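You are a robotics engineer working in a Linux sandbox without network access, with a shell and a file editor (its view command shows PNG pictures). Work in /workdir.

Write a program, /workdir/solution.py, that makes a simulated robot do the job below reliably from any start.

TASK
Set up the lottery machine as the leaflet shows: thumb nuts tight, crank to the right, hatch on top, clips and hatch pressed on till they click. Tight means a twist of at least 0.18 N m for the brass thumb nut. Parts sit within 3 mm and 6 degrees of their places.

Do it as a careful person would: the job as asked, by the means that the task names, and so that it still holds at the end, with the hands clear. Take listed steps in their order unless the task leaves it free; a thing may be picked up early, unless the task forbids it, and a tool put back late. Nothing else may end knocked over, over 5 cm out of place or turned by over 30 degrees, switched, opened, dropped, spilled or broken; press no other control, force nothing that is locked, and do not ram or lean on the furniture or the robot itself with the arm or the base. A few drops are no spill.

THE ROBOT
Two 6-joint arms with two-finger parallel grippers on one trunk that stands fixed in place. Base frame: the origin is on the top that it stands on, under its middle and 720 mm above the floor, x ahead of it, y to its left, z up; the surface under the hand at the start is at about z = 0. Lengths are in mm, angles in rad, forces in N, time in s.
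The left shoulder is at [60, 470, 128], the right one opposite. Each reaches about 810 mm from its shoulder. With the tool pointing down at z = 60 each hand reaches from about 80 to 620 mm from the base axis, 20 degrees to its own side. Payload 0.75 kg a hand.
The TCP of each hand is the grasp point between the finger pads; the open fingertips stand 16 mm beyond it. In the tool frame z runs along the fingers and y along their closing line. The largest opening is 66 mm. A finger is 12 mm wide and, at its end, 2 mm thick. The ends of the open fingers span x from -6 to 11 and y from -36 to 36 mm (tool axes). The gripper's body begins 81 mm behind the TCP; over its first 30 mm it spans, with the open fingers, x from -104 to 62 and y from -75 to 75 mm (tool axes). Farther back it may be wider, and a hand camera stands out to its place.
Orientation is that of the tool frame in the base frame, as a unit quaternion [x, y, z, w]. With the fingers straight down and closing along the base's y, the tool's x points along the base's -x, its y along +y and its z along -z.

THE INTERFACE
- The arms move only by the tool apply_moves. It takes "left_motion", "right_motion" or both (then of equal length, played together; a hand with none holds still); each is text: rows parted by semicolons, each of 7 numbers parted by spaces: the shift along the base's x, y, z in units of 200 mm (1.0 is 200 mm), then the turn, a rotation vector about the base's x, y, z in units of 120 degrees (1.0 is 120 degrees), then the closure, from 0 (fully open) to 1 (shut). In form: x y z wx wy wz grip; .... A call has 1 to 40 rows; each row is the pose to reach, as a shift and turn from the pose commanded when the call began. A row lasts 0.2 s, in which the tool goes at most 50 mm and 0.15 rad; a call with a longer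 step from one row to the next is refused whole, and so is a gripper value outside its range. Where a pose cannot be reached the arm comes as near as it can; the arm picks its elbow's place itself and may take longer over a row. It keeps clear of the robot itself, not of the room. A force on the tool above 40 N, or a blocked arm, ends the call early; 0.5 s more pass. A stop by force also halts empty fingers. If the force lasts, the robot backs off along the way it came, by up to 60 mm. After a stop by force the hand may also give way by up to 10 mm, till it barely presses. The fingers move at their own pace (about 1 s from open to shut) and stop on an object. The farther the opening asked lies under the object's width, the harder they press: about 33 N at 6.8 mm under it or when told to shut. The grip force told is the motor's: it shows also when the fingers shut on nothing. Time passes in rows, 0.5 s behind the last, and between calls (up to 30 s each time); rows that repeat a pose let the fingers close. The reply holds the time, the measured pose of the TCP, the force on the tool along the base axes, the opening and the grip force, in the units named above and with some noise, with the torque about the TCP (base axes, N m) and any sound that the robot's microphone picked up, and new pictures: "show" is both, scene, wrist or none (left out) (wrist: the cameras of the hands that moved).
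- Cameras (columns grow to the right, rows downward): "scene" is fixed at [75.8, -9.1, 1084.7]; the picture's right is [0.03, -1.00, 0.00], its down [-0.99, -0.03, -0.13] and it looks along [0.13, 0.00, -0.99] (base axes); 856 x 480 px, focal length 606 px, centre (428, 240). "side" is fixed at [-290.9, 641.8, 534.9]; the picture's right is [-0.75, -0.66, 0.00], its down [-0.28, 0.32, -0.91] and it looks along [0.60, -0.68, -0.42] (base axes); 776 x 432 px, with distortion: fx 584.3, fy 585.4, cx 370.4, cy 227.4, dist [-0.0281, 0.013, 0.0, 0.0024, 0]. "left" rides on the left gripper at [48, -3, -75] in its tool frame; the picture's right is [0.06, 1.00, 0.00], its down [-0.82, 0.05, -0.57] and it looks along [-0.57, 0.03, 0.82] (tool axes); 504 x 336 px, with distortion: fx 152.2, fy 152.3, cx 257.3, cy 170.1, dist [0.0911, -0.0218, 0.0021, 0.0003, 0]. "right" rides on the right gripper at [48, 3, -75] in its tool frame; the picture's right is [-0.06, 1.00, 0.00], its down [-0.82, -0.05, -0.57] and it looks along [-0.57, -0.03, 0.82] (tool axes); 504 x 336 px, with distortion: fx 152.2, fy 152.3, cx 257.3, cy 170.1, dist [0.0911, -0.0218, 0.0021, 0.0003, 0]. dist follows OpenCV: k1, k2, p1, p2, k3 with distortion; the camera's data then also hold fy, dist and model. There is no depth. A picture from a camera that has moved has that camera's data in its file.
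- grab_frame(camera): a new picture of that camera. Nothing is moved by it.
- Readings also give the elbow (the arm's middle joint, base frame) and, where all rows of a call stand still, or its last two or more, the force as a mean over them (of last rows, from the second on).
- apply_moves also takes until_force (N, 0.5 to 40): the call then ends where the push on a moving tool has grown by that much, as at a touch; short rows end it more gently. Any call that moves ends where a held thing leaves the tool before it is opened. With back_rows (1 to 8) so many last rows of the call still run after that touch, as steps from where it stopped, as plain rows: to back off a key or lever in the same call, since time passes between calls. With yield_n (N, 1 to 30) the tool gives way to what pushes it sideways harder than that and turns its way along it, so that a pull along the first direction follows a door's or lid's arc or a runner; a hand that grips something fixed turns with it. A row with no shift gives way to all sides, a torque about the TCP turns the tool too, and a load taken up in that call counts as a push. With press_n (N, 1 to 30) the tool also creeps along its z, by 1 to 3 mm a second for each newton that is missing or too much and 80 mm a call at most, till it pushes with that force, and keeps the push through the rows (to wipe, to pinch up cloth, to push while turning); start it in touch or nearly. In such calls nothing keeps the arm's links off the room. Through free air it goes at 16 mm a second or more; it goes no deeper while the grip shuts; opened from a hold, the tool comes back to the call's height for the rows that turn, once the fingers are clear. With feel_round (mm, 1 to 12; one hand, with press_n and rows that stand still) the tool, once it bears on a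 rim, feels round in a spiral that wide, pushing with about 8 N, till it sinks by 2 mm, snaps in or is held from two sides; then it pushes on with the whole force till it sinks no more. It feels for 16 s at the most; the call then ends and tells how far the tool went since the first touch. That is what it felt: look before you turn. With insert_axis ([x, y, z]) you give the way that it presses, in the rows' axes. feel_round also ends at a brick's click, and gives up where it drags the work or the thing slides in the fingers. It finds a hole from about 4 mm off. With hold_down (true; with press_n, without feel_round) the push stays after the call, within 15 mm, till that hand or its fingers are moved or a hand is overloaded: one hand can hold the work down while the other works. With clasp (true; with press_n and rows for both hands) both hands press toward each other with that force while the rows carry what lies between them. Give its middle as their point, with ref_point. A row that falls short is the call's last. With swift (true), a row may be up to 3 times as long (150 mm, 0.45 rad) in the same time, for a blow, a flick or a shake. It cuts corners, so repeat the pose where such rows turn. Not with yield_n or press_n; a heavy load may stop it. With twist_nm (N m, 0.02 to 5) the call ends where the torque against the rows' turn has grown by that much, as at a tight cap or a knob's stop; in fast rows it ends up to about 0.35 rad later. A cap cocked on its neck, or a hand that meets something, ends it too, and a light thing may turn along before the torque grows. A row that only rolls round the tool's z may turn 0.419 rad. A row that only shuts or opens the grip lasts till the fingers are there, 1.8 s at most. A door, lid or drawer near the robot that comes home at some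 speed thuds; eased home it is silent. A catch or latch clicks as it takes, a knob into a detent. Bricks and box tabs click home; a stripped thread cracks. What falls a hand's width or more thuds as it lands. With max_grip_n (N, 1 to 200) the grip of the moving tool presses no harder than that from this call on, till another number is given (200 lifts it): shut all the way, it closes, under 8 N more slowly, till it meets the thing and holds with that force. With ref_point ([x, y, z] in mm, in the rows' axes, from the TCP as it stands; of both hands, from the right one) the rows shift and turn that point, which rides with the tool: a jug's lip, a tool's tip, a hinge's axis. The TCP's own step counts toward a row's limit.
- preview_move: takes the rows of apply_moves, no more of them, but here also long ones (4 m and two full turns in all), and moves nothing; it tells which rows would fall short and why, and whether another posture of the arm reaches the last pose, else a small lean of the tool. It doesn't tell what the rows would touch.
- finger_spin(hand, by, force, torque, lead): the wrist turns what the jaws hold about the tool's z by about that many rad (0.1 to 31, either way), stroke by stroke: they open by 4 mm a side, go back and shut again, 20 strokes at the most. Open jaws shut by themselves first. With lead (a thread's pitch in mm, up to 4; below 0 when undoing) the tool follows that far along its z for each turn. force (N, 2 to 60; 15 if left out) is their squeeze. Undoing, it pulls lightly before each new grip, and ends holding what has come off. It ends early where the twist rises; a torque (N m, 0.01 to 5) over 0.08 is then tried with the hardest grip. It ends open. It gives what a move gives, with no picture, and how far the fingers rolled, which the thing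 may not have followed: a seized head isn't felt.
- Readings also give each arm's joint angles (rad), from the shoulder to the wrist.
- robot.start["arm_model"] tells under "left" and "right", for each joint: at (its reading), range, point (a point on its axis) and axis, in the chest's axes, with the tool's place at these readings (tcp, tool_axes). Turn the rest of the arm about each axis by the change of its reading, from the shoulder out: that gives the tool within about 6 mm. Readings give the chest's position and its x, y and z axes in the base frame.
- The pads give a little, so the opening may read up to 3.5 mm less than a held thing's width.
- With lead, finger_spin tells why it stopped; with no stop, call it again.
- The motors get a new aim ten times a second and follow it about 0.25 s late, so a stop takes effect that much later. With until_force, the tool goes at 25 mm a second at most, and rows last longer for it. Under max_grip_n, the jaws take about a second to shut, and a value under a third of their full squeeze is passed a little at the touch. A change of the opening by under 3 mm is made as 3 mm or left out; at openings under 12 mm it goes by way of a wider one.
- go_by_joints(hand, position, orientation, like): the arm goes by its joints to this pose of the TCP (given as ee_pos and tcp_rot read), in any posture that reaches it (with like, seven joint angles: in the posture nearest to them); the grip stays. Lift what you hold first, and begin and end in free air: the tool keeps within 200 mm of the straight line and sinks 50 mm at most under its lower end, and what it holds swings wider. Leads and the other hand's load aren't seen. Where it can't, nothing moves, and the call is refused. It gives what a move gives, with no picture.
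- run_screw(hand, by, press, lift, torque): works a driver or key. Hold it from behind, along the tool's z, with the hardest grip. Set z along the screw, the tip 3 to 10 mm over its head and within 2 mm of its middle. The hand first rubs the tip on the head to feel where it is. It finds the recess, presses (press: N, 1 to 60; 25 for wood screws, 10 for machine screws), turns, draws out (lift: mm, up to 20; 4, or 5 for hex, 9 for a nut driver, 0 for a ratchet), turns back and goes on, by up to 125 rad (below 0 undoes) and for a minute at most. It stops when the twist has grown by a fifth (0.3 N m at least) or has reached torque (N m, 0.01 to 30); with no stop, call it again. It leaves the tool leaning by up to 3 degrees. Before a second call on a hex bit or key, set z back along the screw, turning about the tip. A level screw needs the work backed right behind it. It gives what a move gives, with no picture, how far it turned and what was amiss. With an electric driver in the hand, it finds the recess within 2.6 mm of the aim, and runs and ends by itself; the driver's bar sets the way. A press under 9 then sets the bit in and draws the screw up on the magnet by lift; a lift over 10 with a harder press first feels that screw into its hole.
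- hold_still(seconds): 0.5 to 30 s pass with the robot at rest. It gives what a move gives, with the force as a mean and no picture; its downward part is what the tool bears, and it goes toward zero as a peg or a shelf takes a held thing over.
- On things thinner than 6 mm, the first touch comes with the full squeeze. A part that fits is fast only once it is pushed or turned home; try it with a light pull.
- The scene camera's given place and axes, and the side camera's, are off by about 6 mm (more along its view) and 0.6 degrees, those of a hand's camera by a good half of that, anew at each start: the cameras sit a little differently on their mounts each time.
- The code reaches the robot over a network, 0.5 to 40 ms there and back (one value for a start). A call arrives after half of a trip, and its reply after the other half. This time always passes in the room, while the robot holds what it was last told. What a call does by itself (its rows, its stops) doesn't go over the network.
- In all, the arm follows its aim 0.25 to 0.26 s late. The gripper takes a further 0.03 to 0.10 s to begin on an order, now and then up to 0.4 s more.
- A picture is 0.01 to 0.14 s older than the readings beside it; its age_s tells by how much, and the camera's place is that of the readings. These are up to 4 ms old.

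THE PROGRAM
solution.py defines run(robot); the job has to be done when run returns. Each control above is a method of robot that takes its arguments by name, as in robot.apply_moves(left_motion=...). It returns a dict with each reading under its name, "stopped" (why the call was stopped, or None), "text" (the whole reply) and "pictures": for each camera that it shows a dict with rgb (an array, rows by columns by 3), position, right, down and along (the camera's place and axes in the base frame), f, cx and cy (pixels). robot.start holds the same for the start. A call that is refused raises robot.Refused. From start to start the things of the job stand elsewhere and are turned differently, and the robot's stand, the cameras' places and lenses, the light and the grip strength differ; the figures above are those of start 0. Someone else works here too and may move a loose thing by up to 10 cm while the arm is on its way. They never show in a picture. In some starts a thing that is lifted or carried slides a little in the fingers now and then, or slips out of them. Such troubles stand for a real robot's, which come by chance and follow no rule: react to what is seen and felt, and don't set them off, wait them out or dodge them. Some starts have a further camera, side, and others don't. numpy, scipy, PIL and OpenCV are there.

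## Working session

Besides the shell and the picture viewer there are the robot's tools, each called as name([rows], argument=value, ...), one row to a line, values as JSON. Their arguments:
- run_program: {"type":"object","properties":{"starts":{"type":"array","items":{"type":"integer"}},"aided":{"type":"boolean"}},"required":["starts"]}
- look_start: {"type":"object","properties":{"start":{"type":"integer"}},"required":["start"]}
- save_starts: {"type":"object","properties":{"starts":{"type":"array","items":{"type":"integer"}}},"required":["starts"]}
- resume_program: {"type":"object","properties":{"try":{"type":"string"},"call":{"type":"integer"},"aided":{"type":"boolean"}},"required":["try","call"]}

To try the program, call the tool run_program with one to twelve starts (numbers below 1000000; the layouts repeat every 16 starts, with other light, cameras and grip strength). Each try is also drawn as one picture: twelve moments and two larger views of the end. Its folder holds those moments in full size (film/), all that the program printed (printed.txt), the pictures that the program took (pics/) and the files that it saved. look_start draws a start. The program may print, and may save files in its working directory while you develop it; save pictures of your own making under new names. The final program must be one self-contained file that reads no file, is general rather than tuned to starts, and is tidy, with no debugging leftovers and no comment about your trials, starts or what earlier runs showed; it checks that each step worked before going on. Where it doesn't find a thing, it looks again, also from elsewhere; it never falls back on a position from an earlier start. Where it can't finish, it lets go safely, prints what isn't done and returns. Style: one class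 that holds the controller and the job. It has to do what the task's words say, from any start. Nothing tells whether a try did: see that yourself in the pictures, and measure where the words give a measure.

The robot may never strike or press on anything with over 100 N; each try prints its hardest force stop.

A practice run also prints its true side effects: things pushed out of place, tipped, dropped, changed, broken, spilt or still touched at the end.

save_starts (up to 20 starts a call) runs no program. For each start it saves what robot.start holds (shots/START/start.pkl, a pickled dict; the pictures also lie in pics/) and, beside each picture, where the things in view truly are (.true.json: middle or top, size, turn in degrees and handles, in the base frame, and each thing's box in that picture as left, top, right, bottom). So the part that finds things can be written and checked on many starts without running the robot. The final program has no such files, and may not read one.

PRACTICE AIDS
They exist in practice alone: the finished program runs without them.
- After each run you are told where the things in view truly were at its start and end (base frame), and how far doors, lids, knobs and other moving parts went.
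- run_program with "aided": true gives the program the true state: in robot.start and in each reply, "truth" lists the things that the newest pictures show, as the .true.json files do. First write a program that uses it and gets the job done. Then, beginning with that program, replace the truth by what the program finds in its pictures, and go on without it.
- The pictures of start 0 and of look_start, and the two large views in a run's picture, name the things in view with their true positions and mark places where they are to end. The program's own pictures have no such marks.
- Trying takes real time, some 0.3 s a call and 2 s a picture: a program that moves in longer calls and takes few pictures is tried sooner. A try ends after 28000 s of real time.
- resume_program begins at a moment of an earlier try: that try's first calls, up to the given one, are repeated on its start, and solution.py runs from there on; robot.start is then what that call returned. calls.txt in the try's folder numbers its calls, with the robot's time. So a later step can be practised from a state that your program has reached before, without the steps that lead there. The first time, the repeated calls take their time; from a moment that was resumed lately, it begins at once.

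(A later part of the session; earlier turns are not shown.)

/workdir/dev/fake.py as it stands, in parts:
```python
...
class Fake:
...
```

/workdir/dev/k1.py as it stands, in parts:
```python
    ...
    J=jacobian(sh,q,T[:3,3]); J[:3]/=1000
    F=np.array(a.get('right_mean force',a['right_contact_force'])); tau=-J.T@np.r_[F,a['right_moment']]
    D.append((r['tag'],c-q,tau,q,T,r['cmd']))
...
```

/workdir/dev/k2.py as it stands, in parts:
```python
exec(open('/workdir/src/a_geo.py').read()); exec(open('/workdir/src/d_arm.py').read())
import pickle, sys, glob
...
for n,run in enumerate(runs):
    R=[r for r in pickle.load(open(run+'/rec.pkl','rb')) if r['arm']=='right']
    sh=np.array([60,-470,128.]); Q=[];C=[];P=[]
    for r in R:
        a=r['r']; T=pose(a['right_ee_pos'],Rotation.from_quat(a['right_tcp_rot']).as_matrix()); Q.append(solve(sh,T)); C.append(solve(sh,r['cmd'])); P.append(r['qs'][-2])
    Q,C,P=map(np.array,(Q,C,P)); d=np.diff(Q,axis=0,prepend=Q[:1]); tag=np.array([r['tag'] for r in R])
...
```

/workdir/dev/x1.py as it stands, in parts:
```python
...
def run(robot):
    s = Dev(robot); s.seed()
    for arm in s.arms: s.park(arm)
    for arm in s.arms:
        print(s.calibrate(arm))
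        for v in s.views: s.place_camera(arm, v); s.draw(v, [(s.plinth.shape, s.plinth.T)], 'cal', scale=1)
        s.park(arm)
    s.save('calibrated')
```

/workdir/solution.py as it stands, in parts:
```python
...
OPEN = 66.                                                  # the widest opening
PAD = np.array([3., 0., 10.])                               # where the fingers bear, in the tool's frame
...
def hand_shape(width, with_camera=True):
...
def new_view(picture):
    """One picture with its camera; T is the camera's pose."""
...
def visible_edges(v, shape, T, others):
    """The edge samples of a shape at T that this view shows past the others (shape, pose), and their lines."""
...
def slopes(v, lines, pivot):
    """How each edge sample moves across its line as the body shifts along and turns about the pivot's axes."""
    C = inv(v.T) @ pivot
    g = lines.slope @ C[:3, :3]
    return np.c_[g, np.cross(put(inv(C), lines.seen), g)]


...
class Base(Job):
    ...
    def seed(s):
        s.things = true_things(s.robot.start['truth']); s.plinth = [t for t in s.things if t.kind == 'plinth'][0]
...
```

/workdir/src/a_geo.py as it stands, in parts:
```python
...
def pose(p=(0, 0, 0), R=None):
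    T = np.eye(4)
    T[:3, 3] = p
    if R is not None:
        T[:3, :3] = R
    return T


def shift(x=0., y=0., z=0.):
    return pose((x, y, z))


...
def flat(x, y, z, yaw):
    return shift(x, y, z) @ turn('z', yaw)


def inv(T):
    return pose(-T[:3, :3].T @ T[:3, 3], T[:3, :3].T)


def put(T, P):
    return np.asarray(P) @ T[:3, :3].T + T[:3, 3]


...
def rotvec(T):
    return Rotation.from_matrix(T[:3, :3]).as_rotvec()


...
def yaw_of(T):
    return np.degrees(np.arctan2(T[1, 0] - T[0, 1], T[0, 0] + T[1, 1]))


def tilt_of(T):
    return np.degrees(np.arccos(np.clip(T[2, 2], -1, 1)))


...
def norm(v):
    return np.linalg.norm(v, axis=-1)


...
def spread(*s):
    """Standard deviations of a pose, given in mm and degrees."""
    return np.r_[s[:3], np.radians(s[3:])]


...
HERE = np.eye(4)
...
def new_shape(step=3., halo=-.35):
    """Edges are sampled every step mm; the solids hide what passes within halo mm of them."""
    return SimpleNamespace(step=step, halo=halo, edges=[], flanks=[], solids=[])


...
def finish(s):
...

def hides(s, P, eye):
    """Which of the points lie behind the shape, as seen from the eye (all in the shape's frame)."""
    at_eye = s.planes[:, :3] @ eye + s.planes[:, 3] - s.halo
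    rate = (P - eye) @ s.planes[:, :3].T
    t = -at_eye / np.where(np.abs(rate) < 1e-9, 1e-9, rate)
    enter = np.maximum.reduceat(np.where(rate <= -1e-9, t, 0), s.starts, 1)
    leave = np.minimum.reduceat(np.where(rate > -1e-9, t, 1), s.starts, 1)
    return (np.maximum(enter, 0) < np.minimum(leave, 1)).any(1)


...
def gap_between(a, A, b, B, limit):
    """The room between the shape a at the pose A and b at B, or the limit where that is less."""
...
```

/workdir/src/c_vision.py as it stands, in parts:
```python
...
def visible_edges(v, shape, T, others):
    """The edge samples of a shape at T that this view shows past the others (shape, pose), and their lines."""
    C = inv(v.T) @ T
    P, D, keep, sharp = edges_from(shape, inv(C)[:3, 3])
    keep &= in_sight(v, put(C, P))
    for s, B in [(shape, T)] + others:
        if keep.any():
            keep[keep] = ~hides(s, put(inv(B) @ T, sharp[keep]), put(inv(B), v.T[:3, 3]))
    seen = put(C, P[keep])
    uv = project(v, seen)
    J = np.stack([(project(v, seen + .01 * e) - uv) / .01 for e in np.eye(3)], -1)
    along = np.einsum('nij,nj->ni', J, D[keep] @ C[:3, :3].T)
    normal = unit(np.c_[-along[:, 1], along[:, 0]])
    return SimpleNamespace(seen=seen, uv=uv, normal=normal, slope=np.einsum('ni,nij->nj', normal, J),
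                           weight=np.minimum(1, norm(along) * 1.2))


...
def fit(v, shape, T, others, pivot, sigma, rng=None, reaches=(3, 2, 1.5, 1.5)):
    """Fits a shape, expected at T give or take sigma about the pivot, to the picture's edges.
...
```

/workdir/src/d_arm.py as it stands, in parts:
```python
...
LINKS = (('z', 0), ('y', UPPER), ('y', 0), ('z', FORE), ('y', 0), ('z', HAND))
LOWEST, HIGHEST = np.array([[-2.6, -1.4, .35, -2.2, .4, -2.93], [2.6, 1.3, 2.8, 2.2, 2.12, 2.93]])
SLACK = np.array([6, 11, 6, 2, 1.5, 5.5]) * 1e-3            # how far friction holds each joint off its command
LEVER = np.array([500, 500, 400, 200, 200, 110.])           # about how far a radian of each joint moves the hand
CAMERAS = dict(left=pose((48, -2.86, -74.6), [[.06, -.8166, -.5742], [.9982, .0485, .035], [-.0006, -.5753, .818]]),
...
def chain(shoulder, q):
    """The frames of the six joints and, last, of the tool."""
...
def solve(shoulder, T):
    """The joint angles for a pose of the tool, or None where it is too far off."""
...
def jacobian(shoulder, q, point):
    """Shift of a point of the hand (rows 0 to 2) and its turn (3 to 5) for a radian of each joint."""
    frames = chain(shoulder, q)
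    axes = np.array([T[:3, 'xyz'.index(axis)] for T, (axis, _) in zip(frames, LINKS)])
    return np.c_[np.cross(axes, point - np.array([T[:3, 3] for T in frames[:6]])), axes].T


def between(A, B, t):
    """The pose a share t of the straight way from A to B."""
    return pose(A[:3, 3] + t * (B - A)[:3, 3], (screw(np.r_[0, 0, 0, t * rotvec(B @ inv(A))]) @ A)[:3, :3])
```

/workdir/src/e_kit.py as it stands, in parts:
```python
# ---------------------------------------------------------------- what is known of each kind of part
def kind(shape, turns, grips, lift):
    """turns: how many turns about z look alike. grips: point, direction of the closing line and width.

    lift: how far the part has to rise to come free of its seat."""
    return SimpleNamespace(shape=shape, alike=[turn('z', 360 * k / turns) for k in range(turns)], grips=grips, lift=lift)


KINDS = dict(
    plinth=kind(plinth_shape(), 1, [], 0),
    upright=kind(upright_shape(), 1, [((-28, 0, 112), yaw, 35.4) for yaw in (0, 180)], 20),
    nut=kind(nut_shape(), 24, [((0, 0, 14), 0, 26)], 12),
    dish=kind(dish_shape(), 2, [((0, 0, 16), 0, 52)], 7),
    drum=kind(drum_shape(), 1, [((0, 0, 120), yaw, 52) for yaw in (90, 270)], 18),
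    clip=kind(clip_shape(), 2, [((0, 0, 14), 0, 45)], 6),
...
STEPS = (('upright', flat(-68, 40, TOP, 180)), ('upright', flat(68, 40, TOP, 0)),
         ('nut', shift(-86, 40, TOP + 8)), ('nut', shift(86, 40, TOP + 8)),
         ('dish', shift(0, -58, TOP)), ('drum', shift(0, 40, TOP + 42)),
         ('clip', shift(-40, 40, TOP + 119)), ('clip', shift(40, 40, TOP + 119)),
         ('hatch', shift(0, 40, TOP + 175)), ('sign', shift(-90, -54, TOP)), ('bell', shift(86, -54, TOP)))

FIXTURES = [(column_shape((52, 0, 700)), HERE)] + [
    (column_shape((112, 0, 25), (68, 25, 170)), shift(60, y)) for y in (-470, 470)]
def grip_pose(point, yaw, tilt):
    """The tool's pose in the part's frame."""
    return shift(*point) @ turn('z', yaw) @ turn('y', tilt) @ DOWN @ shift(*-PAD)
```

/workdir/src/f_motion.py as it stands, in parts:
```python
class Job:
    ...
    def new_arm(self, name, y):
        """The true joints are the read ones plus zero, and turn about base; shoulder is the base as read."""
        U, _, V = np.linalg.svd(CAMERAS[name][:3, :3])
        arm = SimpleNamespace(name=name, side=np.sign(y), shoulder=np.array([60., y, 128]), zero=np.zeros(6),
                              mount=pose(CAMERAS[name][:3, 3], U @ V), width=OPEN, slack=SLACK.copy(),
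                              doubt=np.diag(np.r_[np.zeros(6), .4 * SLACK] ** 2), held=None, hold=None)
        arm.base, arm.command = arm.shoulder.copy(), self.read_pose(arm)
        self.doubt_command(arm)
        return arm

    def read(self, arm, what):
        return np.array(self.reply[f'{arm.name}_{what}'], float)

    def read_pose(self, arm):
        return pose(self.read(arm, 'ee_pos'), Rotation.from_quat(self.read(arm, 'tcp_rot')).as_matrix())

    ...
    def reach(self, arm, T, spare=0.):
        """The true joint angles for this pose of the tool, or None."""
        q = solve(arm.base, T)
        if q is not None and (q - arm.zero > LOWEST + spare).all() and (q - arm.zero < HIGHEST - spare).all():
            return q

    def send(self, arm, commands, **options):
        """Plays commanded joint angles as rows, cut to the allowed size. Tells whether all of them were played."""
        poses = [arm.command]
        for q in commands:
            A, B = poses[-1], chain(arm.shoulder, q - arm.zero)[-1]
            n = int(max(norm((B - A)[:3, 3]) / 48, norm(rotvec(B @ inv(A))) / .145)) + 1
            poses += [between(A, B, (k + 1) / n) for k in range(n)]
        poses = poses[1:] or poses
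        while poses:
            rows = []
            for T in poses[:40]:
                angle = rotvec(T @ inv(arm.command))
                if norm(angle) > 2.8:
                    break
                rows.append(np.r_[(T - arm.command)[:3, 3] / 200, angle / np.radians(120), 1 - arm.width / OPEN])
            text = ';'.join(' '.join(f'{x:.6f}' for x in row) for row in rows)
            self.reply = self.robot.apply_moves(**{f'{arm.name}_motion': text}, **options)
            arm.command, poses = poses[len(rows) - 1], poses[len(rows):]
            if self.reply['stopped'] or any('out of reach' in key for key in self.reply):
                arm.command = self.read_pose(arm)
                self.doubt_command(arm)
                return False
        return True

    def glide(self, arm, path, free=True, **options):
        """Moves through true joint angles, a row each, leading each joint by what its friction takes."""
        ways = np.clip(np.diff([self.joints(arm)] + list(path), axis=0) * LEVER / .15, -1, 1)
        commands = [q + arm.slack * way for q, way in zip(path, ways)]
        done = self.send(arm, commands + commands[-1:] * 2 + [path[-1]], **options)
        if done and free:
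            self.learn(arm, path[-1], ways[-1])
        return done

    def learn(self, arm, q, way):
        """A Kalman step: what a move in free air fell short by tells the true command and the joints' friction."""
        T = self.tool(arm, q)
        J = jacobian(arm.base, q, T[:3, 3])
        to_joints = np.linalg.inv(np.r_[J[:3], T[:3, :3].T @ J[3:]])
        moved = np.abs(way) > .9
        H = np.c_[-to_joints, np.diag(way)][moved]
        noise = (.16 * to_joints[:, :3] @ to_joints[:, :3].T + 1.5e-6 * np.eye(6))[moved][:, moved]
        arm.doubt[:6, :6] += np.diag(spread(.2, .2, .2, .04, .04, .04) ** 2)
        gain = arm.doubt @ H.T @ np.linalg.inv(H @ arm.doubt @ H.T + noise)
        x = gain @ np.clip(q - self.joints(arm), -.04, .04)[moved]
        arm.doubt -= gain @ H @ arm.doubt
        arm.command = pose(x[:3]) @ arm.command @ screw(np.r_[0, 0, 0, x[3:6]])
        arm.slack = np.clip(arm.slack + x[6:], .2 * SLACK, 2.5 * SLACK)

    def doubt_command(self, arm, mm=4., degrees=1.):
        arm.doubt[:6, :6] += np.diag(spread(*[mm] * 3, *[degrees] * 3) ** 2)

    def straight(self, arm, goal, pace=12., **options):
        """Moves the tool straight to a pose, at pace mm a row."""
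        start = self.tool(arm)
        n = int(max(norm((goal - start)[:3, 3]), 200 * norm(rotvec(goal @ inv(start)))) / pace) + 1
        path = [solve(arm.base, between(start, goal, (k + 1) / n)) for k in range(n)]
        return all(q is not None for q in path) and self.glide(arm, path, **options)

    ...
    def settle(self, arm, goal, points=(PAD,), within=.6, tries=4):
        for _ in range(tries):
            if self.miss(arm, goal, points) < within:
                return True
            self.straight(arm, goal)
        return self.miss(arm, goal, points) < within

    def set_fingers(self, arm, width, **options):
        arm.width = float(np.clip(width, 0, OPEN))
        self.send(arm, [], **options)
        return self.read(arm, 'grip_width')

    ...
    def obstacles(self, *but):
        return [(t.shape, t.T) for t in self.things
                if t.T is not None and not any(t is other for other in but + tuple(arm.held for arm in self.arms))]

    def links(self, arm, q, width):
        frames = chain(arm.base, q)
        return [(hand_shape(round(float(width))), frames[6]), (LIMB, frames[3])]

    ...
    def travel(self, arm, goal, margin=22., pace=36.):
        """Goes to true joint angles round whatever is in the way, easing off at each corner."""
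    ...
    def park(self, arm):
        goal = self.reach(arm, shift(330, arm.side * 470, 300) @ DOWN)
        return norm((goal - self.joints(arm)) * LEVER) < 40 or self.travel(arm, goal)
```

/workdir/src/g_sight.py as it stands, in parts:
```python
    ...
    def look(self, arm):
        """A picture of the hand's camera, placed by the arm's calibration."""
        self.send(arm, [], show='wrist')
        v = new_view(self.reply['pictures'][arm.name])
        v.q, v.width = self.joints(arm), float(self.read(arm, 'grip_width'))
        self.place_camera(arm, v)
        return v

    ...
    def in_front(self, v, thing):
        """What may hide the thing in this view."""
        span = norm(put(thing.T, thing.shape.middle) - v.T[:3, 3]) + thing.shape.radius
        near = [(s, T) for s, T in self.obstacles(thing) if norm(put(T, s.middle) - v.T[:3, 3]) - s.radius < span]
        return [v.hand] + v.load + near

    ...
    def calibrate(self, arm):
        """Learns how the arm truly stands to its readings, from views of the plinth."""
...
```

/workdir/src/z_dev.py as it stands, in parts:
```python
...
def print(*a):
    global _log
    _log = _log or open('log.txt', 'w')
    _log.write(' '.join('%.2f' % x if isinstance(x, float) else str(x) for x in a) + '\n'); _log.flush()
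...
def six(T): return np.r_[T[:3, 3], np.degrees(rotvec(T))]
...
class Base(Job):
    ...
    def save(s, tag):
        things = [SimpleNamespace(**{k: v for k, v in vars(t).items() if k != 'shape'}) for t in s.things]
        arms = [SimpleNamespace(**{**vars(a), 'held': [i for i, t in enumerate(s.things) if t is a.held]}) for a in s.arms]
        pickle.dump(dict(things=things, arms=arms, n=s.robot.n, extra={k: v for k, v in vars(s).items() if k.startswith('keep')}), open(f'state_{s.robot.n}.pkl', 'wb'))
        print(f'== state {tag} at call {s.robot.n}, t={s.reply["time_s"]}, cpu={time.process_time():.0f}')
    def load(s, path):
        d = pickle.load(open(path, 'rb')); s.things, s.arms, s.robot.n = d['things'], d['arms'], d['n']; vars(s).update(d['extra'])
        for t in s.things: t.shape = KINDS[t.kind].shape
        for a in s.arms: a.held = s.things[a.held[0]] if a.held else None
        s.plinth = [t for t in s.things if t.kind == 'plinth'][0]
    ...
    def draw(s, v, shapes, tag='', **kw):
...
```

View /workdir/tmp/m.png

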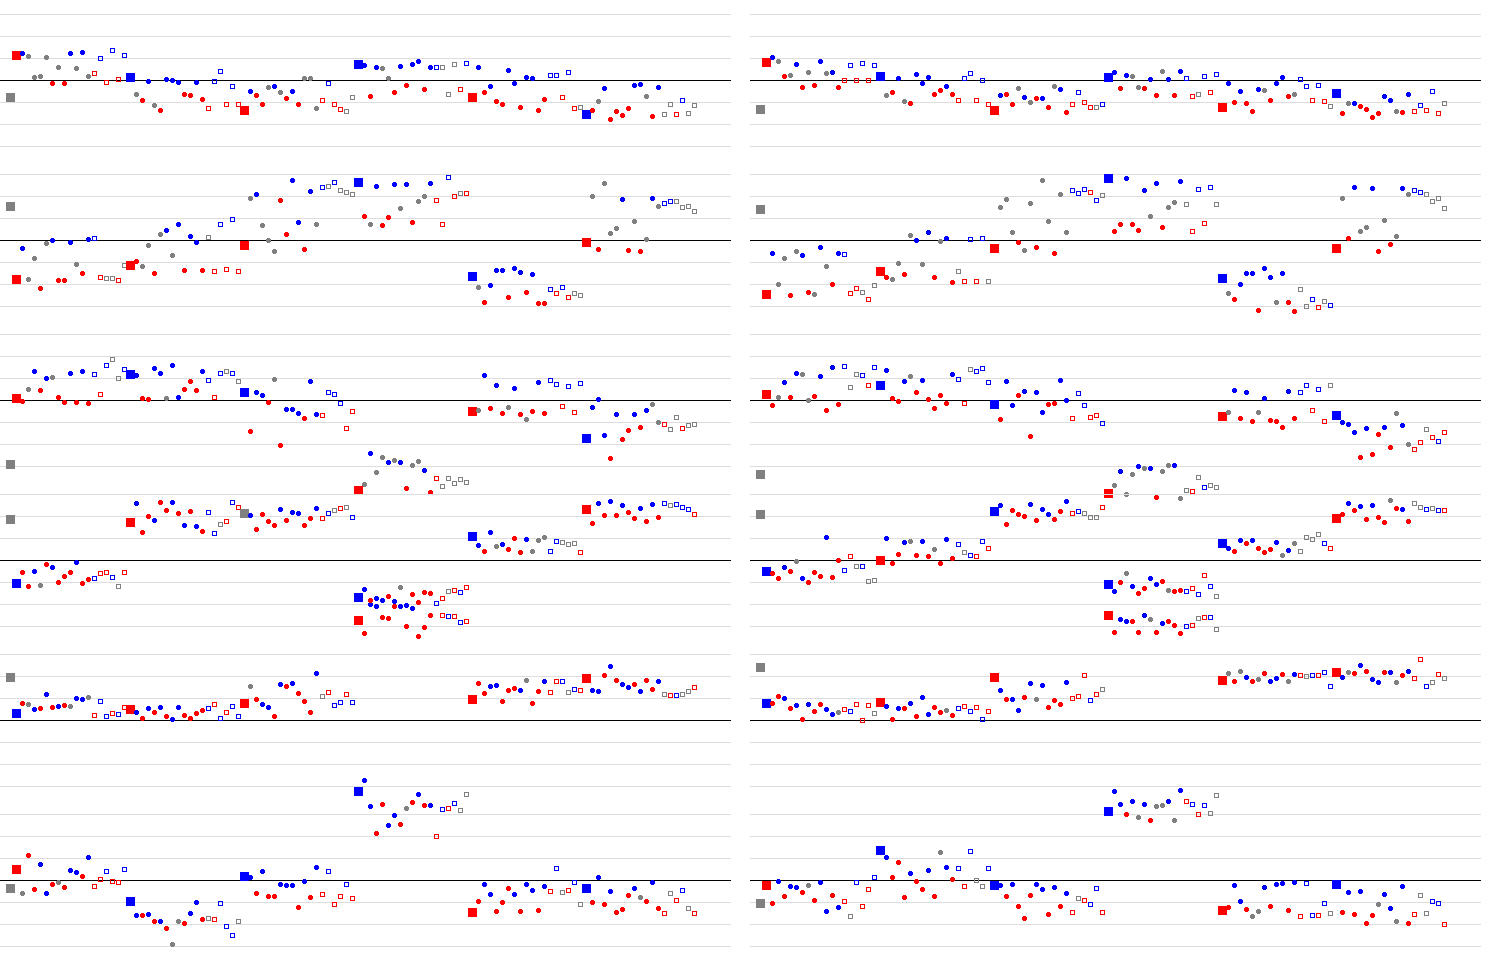

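```bash
cd /workdir; cat > dev/k3.py <<'E'
exec(open('/workdir/src/a_geo.py').read()); exec(open('/workdir/src/d_arm.py').read())
import pickle, sys, glob
np.set_printoptions(precision=2, suppress=True, linewidth=200)
sh=np.array([60,-470,128.])
def basis(q):
    F=chain(sh,q); out=[]
    for j,(k,p) in ((1,(1,(0,0,100))),(1,(1,(100,0,0))),(2,(3,(0,0,100))),(5,(5,(0,0,100))),(5,(5,(-100,0,0)))):
        t=np.zeros(6); v=F[k][:3,:3]@np.array(p,float)
        for i in range(1,j+1): t[i]=np.cross(v,(0,0,-1))@F[i][:3,'xyz'.index(LINKS[i][0])]/100
        out.append(t)
    return np.array(out)
for run in sys.argv[1:]:
    R=[r for r in pickle.load(open(run+'/rec.pkl','rb')) if r['arm']=='right']
    Q=[];C=[];P=[];TJ=[];JJ=[]
    for r in R:
        a=r['r']; T=pose(a['right_ee_pos'],Rotation.from_quat(a['right_tcp_rot']).as_matrix()); q=solve(sh,T); Q.append(q); P.append(r['qs'][-2])
        J=jacobian(sh,q,T[:3,3]); J=np.r_[J[:3],T[:3,:3].T@J[3:]]; JJ.append(J); TJ.append(np.linalg.inv(J))
    Q,P,TJ,JJ=map(np.array,(Q,P,TJ,JJ)); d=np.diff(Q,axis=0,prepend=Q[:1]); tag=np.array([r['tag'] for r in R]); B=np.array([basis(q) for q in Q])
    mv=(np.abs(d)>.002); sg=np.sign(d)
    def model(x):
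        tau=np.einsum('k,nkj->nj',x[6:11],B); K=np.r_[1,240,x[11]*240,x[12]*40,x[13]*40,10]
        return TJ@(x[:6]*[1,1,1,.01,.01,.01])+tau/K-sg*(x[14:20]*1e-3+x[20]*np.abs(tau)/K)
    x0=np.r_[np.zeros(6),1,0,1,.2,0,1,1,1,SLACK*1e3,0]
    s=least_squares(lambda x:np.r_[((Q-P-model(x))*1e3/3)[mv],(x[11:14]-1)/.5],x0,loss='soft_l1'); x=s.x
    print('offset',x[:6],'\nmass',x[6:11],'K',x[11:14],'fric',x[14:20],'mu',x[20])
    E=(Q-P-model(x))*1e3
    print('rms',np.array([E[mv[:,j],j].std() for j in range(6)]))
    m=mv.all(1); Ec=np.einsum('nij,nj->ni',JJ[m],E[m]/1e3); print('cart',Ec.std(0)*[1,1,1,1e3,1e3,1e3],m.sum()); print(np.corrcoef(E[m].T))
    print('autocorr',[np.array([np.corrcoef(E[k:,j][mv[k:,j]&mv[:-k,j]],E[:-k,j][mv[k:,j]&mv[:-k,j]])[0,1] for j in range(6)]) for k in (1,2)])
    JA=np.array([r['r']['right_joint angles'] for r in R])[:,[0,1,3,4,5,6]]; print('joint reading - ik',((JA-Q)*1e3).std(0))
E
python3 dev/k3.py runs/011_start0 runs/011_start1
```

```text
offset [-0.33  0.28  9.99 -2.09 -1.45  0.1 ] 
mass [4.58 0.85 1.66 0.37 0.01] K [0.81 0.91 1.29] fric [ 5.3   3.97  3.05  1.14 -0.17  3.34] mu 0.29882093138198246
rms [2.84 4.06 4.22 3.19 3.34 4.32]
cart [1.16 1.24 2.48 4.   5.15 4.42] 30
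[[ 1.   -0.13  0.39 -0.47 -0.16  0.39]
 [-0.13  1.    0.12  0.25  0.   -0.12]
 [ 0.39  0.12  1.   -0.14 -0.56  0.03]
 [-0.47  0.25 -0.14  1.    0.01 -0.57]
 [-0.16  0.   -0.56  0.01  1.    0.22]
 [ 0.39 -0.12  0.03 -0.57  0.22  1.  ]]
autocorr [array([ 0.05, -0.01,  0.21, -0.15,  0.09,  0.1 ]), array([0.15, 0.27, 0.02, 0.15, 0.07, 0.09])]
joint reading - ik [0.81 0.9  1.21 1.33 1.61 1.56]
offset [-0.05 -0.53 11.25 -2.19 -1.48 -0.04] 
mass [4.88 0.82 1.77 0.45 0.01] K [0.98 1.11 0.85] fric [ 3.62  5.4   3.35  1.   -0.25  4.19] mu 0.27146045669257585
rms [2.25 3.85 3.55 2.85 2.87 3.93]
cart [0.77 0.69 0.95 2.21 1.96 2.13] 23
[[ 1.   -0.21  0.19 -0.51  0.01  0.61]
 [-0.21  1.   -0.24  0.29 -0.1  -0.17]
 [ 0.19 -0.24  1.   -0.47 -0.62  0.23]
 [-0.51  0.29 -0.47  1.    0.16 -0.74]
 [ 0.01 -0.1  -0.62  0.16  1.    0.1 ]
 [ 0.61 -0.17  0.23 -0.74  0.1   1.  ]]
autocorr [array([ 0.1 , -0.09, -0.2 , -0.07, -0.13, -0.04]), array([ 0.01, -0.17,  0.06,  0.1 ,  0.01,  0.28])]
joint reading - ik [0.82 1.   1.25 1.42 1.4  1.53]
```

```bash
cd /workdir; python3 - <<'E'
s=open('/workdir/src/d_arm.py').read()
s=s.replace("SLACK = np.array([6, 11, 6, 2, 1.5, 5.5]) * 1e-3            # how far friction holds each joint off its command\n",
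"STIFFNESS = np.array([90, 240, 215, 40, 42, 10.])           # N m for a radian between command and joint\nSLACK = np.array([4.5, 4.7, 3.2, 1.2, .6, 3.8]) * 1e-3      # how far friction holds an unloaded joint off its command\n")
s=s.replace("def between(","""def sag(q):
    \"\"\"How far the arm's weight turns each joint from its command.\"\"\"
    frames, moment, torques = chain(np.zeros(3), q), np.zeros(3), np.zeros(6)
    for j, weight in ((4, (0, 0, .41)), (3, (0, 0, 0)), (2, (0, 0, 1.72)), (1, (.85, 0, 4.7))):
        moment += np.cross(frames[j][:3, :3] @ weight, (0, 0, -1))
        torques[j] = moment @ frames[j][:3, 'xyz'.index(LINKS[j][0])]
    return torques / STIFFNESS


def between(""")
open('/workdir/src/d_arm.py','w').write(s)
s=open('/workdir/src/f_motion.py').read()
s=s.replace("        commands = [q + arm.slack * way for q, way in zip(path, ways)]\n        done = self.send(arm, commands + commands[-1:] * 2 + [path[-1]], **options)",
"        sags = [sag(q) for q in path]\n        commands = [q - low + (arm.slack + .28 * np.abs(low)) * way for q, low, way in zip(path, sags, ways)]\n        done = self.send(arm, commands + commands[-1:] + [path[-1] - sags[-1]], **options)")
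s=s.replace("        ways = np.clip(np.diff([self.joints(arm)] + list(path), axis=0) * LEVER / .15, -1, 1)\n","        start = self.joints(arm)\n        ways = np.clip(np.diff([start] + list(path), axis=0) * LEVER / .25, -1, 1)\n        far = norm((path[-1] - start) * LEVER)\n        self.doubt_command(arm, .2 + .003 * far, .03 + .0005 * far)\n")
s=s.replace("        arm.doubt[:6, :6] += np.diag(spread(.2, .2, .2, .04, .04, .04) ** 2)\n","")
s=s.replace("(.16 * to_joints[:, :3] @ to_joints[:, :3].T + 1.5e-6 * np.eye(6))","(.5 * to_joints[:, :3] @ to_joints[:, :3].T + 4e-6 * np.eye(6))")
s=s.replace("np.clip(arm.slack + x[6:], .2 * SLACK, 2.5 * SLACK)","np.clip(arm.slack + x[6:], 0, 2.5 * SLACK)")
s=s.replace("        arm.base, arm.command = arm.shoulder.copy(), self.read_pose(arm)\n        self.doubt_command(arm)\n","        arm.base = arm.shoulder.copy()\n        self.guess_command(arm)\n")
s=s.replace("                arm.command = self.read_pose(arm)\n                self.doubt_command(arm)\n","                self.guess_command(arm)\n")
s=s.replace("    def doubt_command(self, arm, mm=4., degrees=1.):\n        arm.doubt[:6, :6] += np.diag(spread(*[mm] * 3, *[degrees] * 3) ** 2)\n","""    def doubt_command(self, arm, mm, degrees):
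        arm.doubt[:6, :6] += np.diag(spread(*[mm] * 3, *[degrees] * 3) ** 2)

    def guess_command(self, arm):
        q = self.joints(arm)
        arm.command = chain(arm.shoulder, q - sag(q) - arm.zero)[-1]
        self.doubt_command(arm, 5, 1)
""")
open('/workdir/src/f_motion.py','w').write(s)
s=open('/workdir/src/a_geo.py').read()
s=s.replace("def hides(",'''def merge(pieces):
    """One shape from (shape, pose) pairs."""
    s = new_shape()
    for piece, T in pieces:
        e = piece.edges
        s.edges += list(np.c_[put(T, e[:, :3]), (e[:, 3:12].reshape(-1, 3) @ T[:3, :3].T).reshape(-1, 9), e[:, 12]])
        s.flanks += [(*flank[:4], T @ flank[4], flank[5]) for flank in piece.flanks]
        s.solids += [put(T, solid) for solid in piece.solids]
    return finish(s)


def hides(''')
open('/workdir/src/a_geo.py','w').write(s)
E
cat > src/h_plan.py <<'E'

    # ------------------------------------------------------------ choosing a grip
    def strain(self, arm, q):
        """Grows as a posture nears the ends of the joints or the stretched arm."""
        _, _, elbow, roll, pitch, spin = q - arm.zero
        return float((np.maximum(0, [.9 - elbow, abs(roll) - 1.3, .8 - pitch, pitch - 1.9, abs(spin) - 2.6]) ** 2).sum() * 8)

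    def stance(self, arm, part, T, grip, width, rise):
        """The best way for the arm to have the part in this grip at T (or a pose that looks alike), or None.

        The hand has to come and go along its fingers, and to rise with the part."""
        options = []
        for alike in KINDS[part.kind].alike if tilt_of(T) < 45 or part.kind != 'bell' else KINDS[part.kind].alike:
            tool = T @ alike @ grip
            if tool[2, 2] < -.25:
                stops = [tool, tool @ shift(z=-18), tool @ shift(z=-40), shift(z=rise / 2) @ tool, shift(z=rise) @ tool]
                joints = [self.reach(arm, stop, .03) for stop in stops]
                if all(q is not None for q in joints):
                    options.append((max(self.strain(arm, q) for q in joints) + .02 * abs(joints[0][5]), tool, joints))
        best, others = None, self.obstacles(part) + FIXTURES
        for cost, tool, joints in sorted(options, key=lambda o: o[0]):
            if best and cost > best.cost:
                break
            room = 9.
            for q in joints:
                if room > 1.5:
                    room = self.room(self.links(arm, q, min(OPEN, width + 12)), others, room)
            cost += ((9 - room) / 4) ** 2
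            if room > 1.5 and (not best or cost < best.cost):
                best = SimpleNamespace(arm=arm, grip=grip, width=width, tool=tool, cost=cost)
        return best

    def grips(self, part):
        """All the grips for a part that keep the rest of the hand off it."""
        if not hasattr(KINDS[part.kind], 'poses'):
            KINDS[part.kind].poses = [
                (grip, width) for point, yaw, width in KINDS[part.kind].grips for tilt in range(-130, 131, 10)
                if gap_between(hand_shape(min(OPEN, width + 12)), grip := grip_pose(point, yaw, tilt),
                               part.shape, HERE, 5) > 4]
        return KINDS[part.kind].poses

    def blur(self, stance, part, place, host):
        """How uncertain (mm) a picture from just above the place leaves the held part's foot against its host."""
        arm, rise = stance.arm, shift(z=KINDS[part.kind].lift + 3)
        v = SimpleNamespace(**vars(arm.lens), T=rise @ stance.tool @ arm.mount)
        hand, load = (hand_shape(round(stance.width), False), rise @ stance.tool), rise @ stance.tool @ inv(stance.grip)
        key, total = put(place, KINDS[part.kind].key), 0.
        pad = rise @ stance.tool @ shift(*PAD)
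        for shape, T, others, pivot, sigma in ((part.shape, load, [hand], pad, IN_HAND),
                                               (host.shape, host.T, [hand, (part.shape, load)], host.T, STANDING)):
            lines = visible_edges(v, shape, T, others)
            J = slopes(v, lines, pivot) * np.sqrt(lines.weight)[:, None]
            doubt = np.linalg.inv(J.T @ J + np.diag(sigma ** -2.))
            across = inv(pivot)[:3, :2].T
            A = np.c_[across, np.cross(put(inv(pivot), key), across)]
            total += np.trace(A @ doubt @ A.T)
        return np.sqrt(total)

    def placings(self, part, place, host):
        """The stances in which either arm can set the part in its place, with their costs."""
        found = []
        for arm in self.arms:
            for grip, width in self.grips(part):
                stance = self.stance(arm, part, place, grip, width, KINDS[part.kind].lift + 12)
                if stance:
                    stance.lean = 180 - tilt_of(stance.tool)
                    stance.blur = self.blur(stance, part, place, host)
                    stance.cost += (stance.lean / 35) ** 2 + (stance.blur / .6) ** 2
                    found.append(stance)
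        return sorted(found, key=lambda s: s.cost)

    def picking(self, part, stance, T=None):
        return self.stance(stance.arm, part, part.T if T is None else T, stance.grip, stance.width, 30)
E
python3 - <<'E'
s=open('/workdir/src/e_kit.py').read()
s=s.replace("def kind(shape, turns, grips, lift):","def kind(shape, turns, grips=(), lift=0, key=(0, 0, 0)):").replace("grips=grips, lift=lift)","grips=grips,\n                           lift=lift, key=np.array(key, float))")
s=s.replace("    lift: how far the part has to rise to come free of its seat.","    lift: how far the part has to rise to come free of its seat. key: the point that meets the seat first.")
s=s.replace(", [], 0)",")").replace("for yaw in (0, 180)], 20)","for yaw in (0, 180)], 20, (18, 0, 0))").replace("for yaw in (90, 270)], 18)","for yaw in (90, 270)], 18, (0, 0, 70))")
s=s.replace("FIXTURES =","""# How far a pose is expected to be off: of a thing that stands, and of one in the hand (about the pads).
STANDING, IN_HAND = spread(3, 3, 1, .3, .3, 1), spread(2.5, .7, 2.5, 1.5, 4, 1.5)

FIXTURES =""")
open('/workdir/src/e_kit.py','w').write(s)
s=open('/workdir/src/f_motion.py').read()
s=s.replace("        arm.base = arm.shoulder.copy()\n","        v = new_view(self.robot.start['pictures'][name])\n        arm.base, arm.lens = arm.shoulder.copy(), SimpleNamespace(size=v.size, f=v.f, c=v.c, dist=v.dist)\n")
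open('/workdir/src/f_motion.py','w').write(s)
E
cat > dev/p1.py <<'E'
import sys; sys.path[:0]=['/workdir','/workdir/dev']
from fake import Fake
from solution import *
from builtins import print
for st in map(int,sys.argv[1:]):
    r=Fake(st); s=Base(r); s.seed(); drum=None; print('layout',st)
    for arm in s.arms: s.park(arm)
    for kind,rel in STEPS:
        t0=time.time(); place=s.plinth.T@rel
        part=min([t for t in s.things if t.kind==kind and not t.placed],key=lambda t:norm((t.T-place)[:3,3]))
        P=s.placings(part,place,drum if kind=='hatch' else s.plinth); out=[]
        for p in P:
            k=s.picking(part,p)
            if k: out.append((p.cost+k.cost,p,k))
        out.sort(key=lambda o:o[0])
        print('%-8s %2d %2d %.1fs '%(kind,len(P),len(out),time.time()-t0),' | '.join('%s c%.1f+%.1f lean%3.0f cam%+.1f blur%.2f'%(p.arm.name[0],p.cost,k.cost,p.lean,p.tool[2,0],p.blur) for c,p,k in out[:3]))
        part.T,part.placed=place,True
        if kind=='drum': drum=part
        if kind=='upright': s.things=[t for t in s.things if t is not part]; s.plinth.shape=merge([(s.plinth.shape,HERE),(part.shape,rel)])
E
./mk; cd tmp; python3 ../dev/p1.py 0 6 7 14
```

```text
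layout 0
upright  30 18 0.3s  l c1.0+0.0 lean 20 cam-0.3 blur0.46 | l c1.2+0.0 lean 20 cam+0.3 blur0.54 | l c1.3+0.0 lean 30 cam-0.5 blur0.46
upright  27 13 0.3s  r c0.2+0.0 lean  0 cam-0.0 blur0.25 | r c0.4+0.0 lean 10 cam+0.2 blur0.28 | r c0.4+0.0 lean 10 cam-0.2 blur0.33
nut      18 13 1.8s  l c2.8+0.2 lean  0 cam-0.0 blur0.95 | l c3.3+0.4 lean 10 cam-0.2 blur1.02 | l c3.9+0.7 lean 20 cam-0.3 blur1.04
nut      13 11 1.5s  r c2.7+0.2 lean  0 cam-0.0 blur0.95 | r c3.3+0.4 lean 10 cam-0.2 blur1.02 | r c3.9+0.7 lean 20 cam-0.3 blur1.04
dish     11  5 0.2s  r c2.2+0.0 lean 10 cam+0.2 blur0.18 | r c2.6+0.0 lean  0 cam-0.0 blur0.19 | r c2.8+0.0 lean 20 cam+0.3 blur0.18
drum     24  6 0.3s  l c6.1+0.2 lean 50 cam+0.8 blur1.11 | l c7.2+0.2 lean 40 cam+0.6 blur1.17 | l c5.6+1.8 lean 60 cam+0.9 blur0.95
clip     13  9 0.2s  l c1.2+0.8 lean 20 cam-0.3 blur0.50 | l c2.0+0.2 lean 20 cam+0.3 blur0.64 | l c1.5+1.1 lean 30 cam-0.5 blur0.50
clip     13  9 0.2s  r c1.2+0.1 lean 10 cam+0.2 blur0.48 | r c1.1+0.7 lean 20 cam-0.3 blur0.50 | r c2.0+0.2 lean 20 cam+0.3 blur0.64
hatch    11  3 0.3s  l c2.5+0.0 lean 30 cam+0.5 blur0.57 | l c3.3+0.0 lean 50 cam+0.8 blur0.66 | r c3.4+1.8 lean 50 cam+0.8 blur0.68
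sign     24  6 0.3s  r c1.4+0.0 lean 20 cam-0.3 blur0.63 | r c1.5+0.0 lean 30 cam-0.5 blur0.51 | r c2.2+0.0 lean 10 cam-0.2 blur0.83
bell     21  6 0.7s  l c2.1+0.0 lean 40 cam-0.6 blur0.44 | l c2.4+0.0 lean 30 cam-0.5 blur0.32 | l c4.2+0.0 lean 50 cam-0.8 blur0.65
layout 6
upright  28 17 0.3s  r c0.8+0.2 lean 20 cam+0.3 blur0.38 | r c1.0+0.2 lean 20 cam-0.3 blur0.49 | r c1.4+0.0 lean 30 cam+0.5 blur0.48
upright  24 15 0.3s  r c0.2+0.0 lean  0 cam-0.0 blur0.25 | r c0.3+0.0 lean 10 cam+0.2 blur0.28 | r c0.4+0.0 lean 10 cam-0.2 blur0.33
nut      22 19 1.8s  r c2.8+0.2 lean  0 cam-0.0 blur0.95 | r c3.3+0.4 lean 10 cam-0.2 blur1.02 | l c4.4+0.2 lean 40 cam+0.6 blur1.02
nut      13 11 1.4s  r c2.7+0.2 lean  0 cam-0.0 blur0.95 | r c3.3+0.4 lean 10 cam-0.2 blur1.02 | r c4.4+0.2 lean 40 cam+0.6 blur1.02
dish     10  6 0.2s  r c2.2+0.0 lean 10 cam+0.2 blur0.18 | r c2.6+0.0 lean  0 cam-0.0 blur0.19 | r c2.8+0.0 lean 20 cam+0.3 blur0.18
drum     22  0 0.2s  
clip     11  5 0.2s  r c1.2+0.5 lean 10 cam+0.2 blur0.48 | r c1.7+0.6 lean 20 cam-0.3 blur0.49 | r c2.7+0.3 lean 20 cam+0.3 blur0.64
clip     13 10 0.2s  r c1.2+0.1 lean 10 cam+0.2 blur0.48 | r c1.1+0.7 lean 20 cam-0.3 blur0.50 | r c2.0+0.2 lean 20 cam+0.3 blur0.64
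hatch    10  4 0.3s  r c1.2+0.5 lean 20 cam+0.3 blur0.54 | r c1.7+0.0 lean 30 cam+0.5 blur0.57 | l c4.6+0.0 lean 50 cam+0.8 blur0.71
sign     26 12 0.3s  r c1.4+0.0 lean 20 cam-0.3 blur0.63 | r c1.5+0.0 lean 30 cam-0.5 blur0.51 | r c2.0+0.0 lean 10 cam-0.2 blur0.83
bell     15  5 0.5s  r c3.2+1.5 lean 50 cam-0.8 blur0.64 | r c4.0+1.1 lean 60 cam+0.9 blur0.63 | r c3.7+1.6 lean 50 cam+0.8 blur0.78
layout 7
upright  30 18 0.3s  l c0.2+0.0 lean  0 cam-0.0 blur0.28 | l c0.4+0.0 lean 10 cam-0.2 blur0.34 | l c0.6+0.0 lean 10 cam+0.2 blur0.32
upright  29 12 0.3s  r c0.5+0.0 lean 10 cam-0.2 blur0.33 | r c0.7+0.0 lean 20 cam-0.3 blur0.37 | r c1.0+0.0 lean 20 cam+0.3 blur0.47
nut      13 11 1.6s  l c2.7+0.2 lean  0 cam-0.0 blur0.95 | l c3.3+0.4 lean 10 cam-0.2 blur1.02 | l c3.9+0.7 lean 20 cam-0.3 blur1.04
nut      18 14 1.7s  r c2.7+0.2 lean  0 cam-0.0 blur0.95 | r c3.3+0.4 lean 10 cam-0.2 blur1.02 | r c3.9+0.7 lean 20 cam-0.3 blur1.04
dish     11  4 0.2s  r c2.9+0.0 lean  0 cam-0.0 blur0.19 | r c3.4+0.0 lean 10 cam-0.2 blur0.17 | r c3.5+0.0 lean 20 cam+0.3 blur0.19
drum     22  8 0.2s  l c2.5+0.0 lean 10 cam-0.2 blur0.90 | l c3.1+0.0 lean  0 cam-0.0 blur0.81 | l c3.9+0.0 lean 20 cam-0.3 blur1.13
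clip     13  9 0.2s  l c1.2+0.1 lean 10 cam+0.2 blur0.48 | l c1.1+0.7 lean 20 cam-0.3 blur0.50 | l c2.0+0.2 lean 20 cam+0.3 blur0.64
clip     13  9 0.2s  r c1.5+0.1 lean 10 cam+0.2 blur0.48 | r c1.1+1.0 lean 20 cam-0.3 blur0.50 | r c2.0+0.1 lean 20 cam+0.3 blur0.64
hatch    11  4 0.3s  l c1.1+0.0 lean 10 cam+0.2 blur0.49 | l c1.2+0.0 lean 20 cam+0.3 blur0.54 | l c1.8+0.0 lean 30 cam+0.5 blur0.58
sign     23  1 0.2s  r c2.3+0.0 lean 30 cam-0.5 blur0.51
bell     30 15 0.8s  l c0.5+0.0 lean 10 cam-0.2 blur0.38 | l c0.7+0.0 lean 20 cam-0.3 blur0.33 | l c0.9+0.0 lean  0 cam-0.0 blur0.47
layout 14
upright  24 19 0.2s  r c0.3+0.0 lean  0 cam-0.0 blur0.28 | r c0.4+0.0 lean 10 cam+0.2 blur0.33 | r c0.4+0.0 lean 10 cam-0.2 blur0.33
upright  26  4 0.2s  r c1.9+0.6 lean 40 cam+0.6 blur0.45 | r c2.8+0.8 lean 40 cam-0.6 blur0.63 | r c3.7+0.1 lean 50 cam+0.8 blur0.76
nut      16 11 1.5s  r c2.8+0.2 lean  0 cam-0.0 blur0.95 | r c3.3+0.4 lean 10 cam-0.2 blur1.02 | r c4.0+0.7 lean 20 cam-0.3 blur1.04
nut      17 12 1.3s  r c4.4+0.2 lean 40 cam+0.6 blur1.02 | r c3.9+0.8 lean 20 cam-0.3 blur1.04 | r c4.1+0.8 lean 30 cam-0.5 blur0.97
dish     13  7 0.3s  r c2.3+0.1 lean 10 cam+0.2 blur0.18 | r c2.6+0.0 lean  0 cam-0.0 blur0.19 | r c2.8+0.2 lean 20 cam+0.3 blur0.18
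drum     28  8 0.3s  l c5.6+0.2 lean 40 cam+0.6 blur1.17 | l c5.6+0.2 lean 50 cam+0.8 blur1.11 | l c6.3+0.6 lean 60 cam+0.9 blur0.95
clip      7  6 0.1s  r c1.2+0.1 lean 10 cam+0.2 blur0.48 | r c1.1+0.7 lean 20 cam-0.3 blur0.49 | r c1.6+1.0 lean 30 cam-0.5 blur0.50
clip     13  4 0.2s  r c2.4+1.2 lean 40 cam-0.6 blur0.55 | r c1.6+2.2 lean 30 cam-0.5 blur0.50 | r c3.2+0.6 lean 40 cam+0.6 blur0.59
hatch    10  2 0.3s  l c3.4+0.0 lean 50 cam+0.8 blur0.68 | r c3.4+1.8 lean 50 cam+0.8 blur0.70
sign      9  9 0.1s  r c1.4+0.0 lean 20 cam-0.3 blur0.63 | r c1.5+0.0 lean 30 cam-0.5 blur0.51 | r c2.1+0.0 lean 10 cam-0.2 blur0.83
bell     30 15 0.9s  l c0.5+0.0 lean 10 cam-0.2 blur0.38 | l c0.6+0.0 lean 20 cam-0.3 blur0.33 | l c1.0+0.0 lean  0 cam-0.0 blur0.46
```

```bash
cd /workdir; cat >> src/g_sight.py <<'E'

    def best_fit(self, v, thing, T, others, pivot, sigma, good):
        """A plain fit, or where that is not good, the best of some searches."""
        best = fit(v, thing.shape, T, others, pivot, sigma)
        for widen in (1, 1.5, 2.5):
            if best.score < good:
                f = fit(v, thing.shape, T, others, pivot, sigma * np.where(sigma > spread(2, 2, 2, .9, .9, .9), widen, 1), self.rng)
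                best = f if f.score > best.score + .02 else best
        return best

    def see_machine(self, v):
        """Corrects the pose of the plinth, and with it of all that is set on it."""
        level = flat(*self.plinth.T[:2, 3], 0, yaw_of(self.plinth.T))
        f = self.best_fit(v, self.plinth, level, self.in_front(v, self.plinth), level, STANDING, .45)
        if f.count > 30 and f.score > .3:
            change = f.T @ inv(self.plinth.T)
            for thing in self.things:
                if thing.placed or thing is self.plinth:
                    thing.T = change @ thing.T
        return f

    def see_held(self, arm, v):
        """Corrects where the held part sits in the hand."""
        pad = v.tool @ shift(*PAD)
        f = self.best_fit(v, arm.held, v.tool @ arm.hold, [v.hand], pad, IN_HAND, .5)
        if f.score > .25:
            arm.hold = inv(v.tool) @ f.T
            v.load = [(arm.held.shape, f.T)]
        return f

    def see_standing(self, v, thing, sigma=spread(4, 4, 1, .4, .4, 5)):
        f = self.best_fit(v, thing, thing.T, self.in_front(v, thing), thing.T, sigma, .55)
        if f.score > .3:
            thing.T = f.T
        return f
E
cat > dev/x3.py <<'E'
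def note(s, v, name, f):
    print('   see', name, 'score %.2f n %.0f' % (f.score, f.count), 'change', f.change * [1, 1, 1, 57, 57, 57])
class Dev(Base):
    def see_machine(s, v): f = super().see_machine(v); note(s, v, 'machine', f); return f
    def see_held(s, arm, v): f = super().see_held(arm, v); note(s, v, 'held', f); return f
    def see_standing(s, v, t, **kw): f = super().see_standing(v, t, **kw); note(s, v, t.kind, f); return f
    def state(s, arm, tag, goal=None):
        print(' ', s.robot.n, tag, '' if goal is None else (s.tool(arm) - goal)[:3, 3].round(1), '' if goal is None else six(s.tool(arm) @ inv(goal))[3:].round(1), 'F', s.read(arm, 'contact_force'), 'w', s.read(arm, 'grip_width'), s.read(arm, 'finger_force'))
    def fetch(s, kind, rel, host=None, ok=lambda p: True):
        place = s.plinth.T @ rel
        part = min([t for t in s.things if t.kind == kind and not t.placed], key=lambda t: norm((t.T - place)[:3, 3]))
        both = [(p.cost + k.cost, p, k) for p in s.placings(part, place, host or s.plinth) if ok(p) and (k := s.picking(part, p))]
        _, p, k = min(both, key=lambda b: b[0]); arm = p.arm
        print(kind, arm.name, 'lean', p.lean, 'cam', p.tool[2, 0])
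        s.park(s.arms[arm is s.arms[0]])
        arm.width = min(OPEN, p.width + 24)
        assert s.travel(arm, s.reach(arm, k.tool @ shift(z=-40)))
        v = s.look(arm); s.see_standing(v, part); s.draw(v, [(part.shape, part.T)], kind + '_pre')
        k = s.picking(part, p)
        s.set_fingers(arm, p.width + 14)
        s.straight(arm, k.tool @ shift(z=-6), 8); s.straight(arm, k.tool); s.settle(arm, k.tool, within=1); s.state(arm, 'at grip', k.tool)
        s.set_fingers(arm, 0); s.state(arm, 'shut', k.tool)
        arm.held, arm.hold = part, inv(s.tool(arm)) @ part.T
        arm.hold[1, 3] -= put(arm.hold, put(k.grip, PAD))[1] if False else 0
        s.doubt_command(arm, 1.5, .3)
        s.straight(arm, shift(z=30) @ k.tool, 8); s.state(arm, 'lifted', shift(z=30) @ k.tool)
        v = s.look(arm); s.see_held(arm, v); s.draw(v, v.load, kind + '_held')
        return arm, part, p
    def aim(s, arm, rel, p, up):
        """tool pose that puts the held part up mm over its place"""
        want = s.plinth.T @ shift(z=up) @ rel
        near = s.plinth.T @ inv(p.plinth) @ p.tool @ arm.hold
        alike = min(KINDS[arm.held.kind].alike, key=lambda a: norm(rotvec(inv(near) @ want @ a)))
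        return want @ alike @ inv(arm.hold)
    def where(s, arm, rel, v=None):
        T = inv(s.plinth.T @ rel) @ s.tool(arm) @ arm.hold; key = KINDS[arm.held.kind].key
        return 'key %s tilt %s' % ((put(T, key) - key).round(2), six(T)[3:].round(2))
    def hover(s, arm, rel, p, n=2):
        p.plinth = s.plinth.T.copy(); K = KINDS[arm.held.kind]; kind = arm.held.kind
        assert s.travel(arm, s.reach(arm, s.aim(arm, rel, p, K.lift + 12)))
        for k in range(n):
            v = s.look(arm); s.see_held(arm, v); s.see_machine(v); s.draw(v, v.load + [(s.plinth.shape, s.plinth.T)], kind + '_hover'); print('   ', s.where(arm, rel))
            goal = s.aim(arm, rel, p, K.lift + 3)
            s.settle(arm, goal, [put(arm.hold, K.key)], .7); s.state(arm, 'hover ' + s.where(arm, rel))
    def leave(s, arm, part, rel, p):
        part.T = s.tool(arm) @ arm.hold
        s.set_fingers(arm, p.width + 12); arm.held = None; part.placed = True; s.doubt_command(arm, 1.5, .3)
        s.straight(arm, s.tool(arm) @ shift(z=-40), 8)
        v = s.look(arm); s.see_machine(v); s.see_standing(v, part, sigma=spread(2, 2, 4, 2, 2, 3)); s.draw(v, [(part.shape, part.T), (s.plinth.shape, s.plinth.T)], part.kind + '_left')
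        print('  RESULT', part.kind, six(inv(s.plinth.T @ rel) @ part.T))
        if part.kind == 'upright':
            s.things = [t for t in s.things if t is not part]; s.keep_merged = getattr(s, 'keep_merged', []) + [rel]; s.remerge()
    def remerge(s):
        s.plinth.shape = merge([(KINDS['plinth'].shape, HERE)] + [(KINDS['upright'].shape, r) for r in getattr(s, 'keep_merged', [])])
    def begin(s):
        s.seed()
        for arm in s.arms: s.park(arm)
        for arm in s.arms: print('calibrated', s.calibrate(arm)); s.park(arm)
        s.save('calibrated')
    def plain(s, kind, rel, host=None):
        arm, part, p = s.fetch(kind, rel, host); K = KINDS[kind]
        s.hover(arm, rel, p); s.save('hover ' + kind)
        for up in [K.lift - 4] + [u for u in (8, 3) if u < K.lift - 6] + [-3]:
            s.straight(arm, s.aim(arm, rel, p, up), 3, free=False); s.state(arm, 'down %d ' % up + s.where(arm, rel))
        v = s.look(arm); s.see_held(arm, v); s.see_machine(v); s.draw(v, v.load + [(s.plinth.shape, s.plinth.T)], kind + '_down'); print('   ', s.where(arm, rel))
        s.leave(arm, part, rel, p); s.save('left ' + kind)
        return part
E
cat > dev/r.py <<'E'
def run(robot):
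    s = Dev(robot); s.begin()
    for kind, rel in STEPS[:2]: s.plain(kind, rel)
E
./mk dev/x3.py dev/r.py
```

```text
(no output)
```

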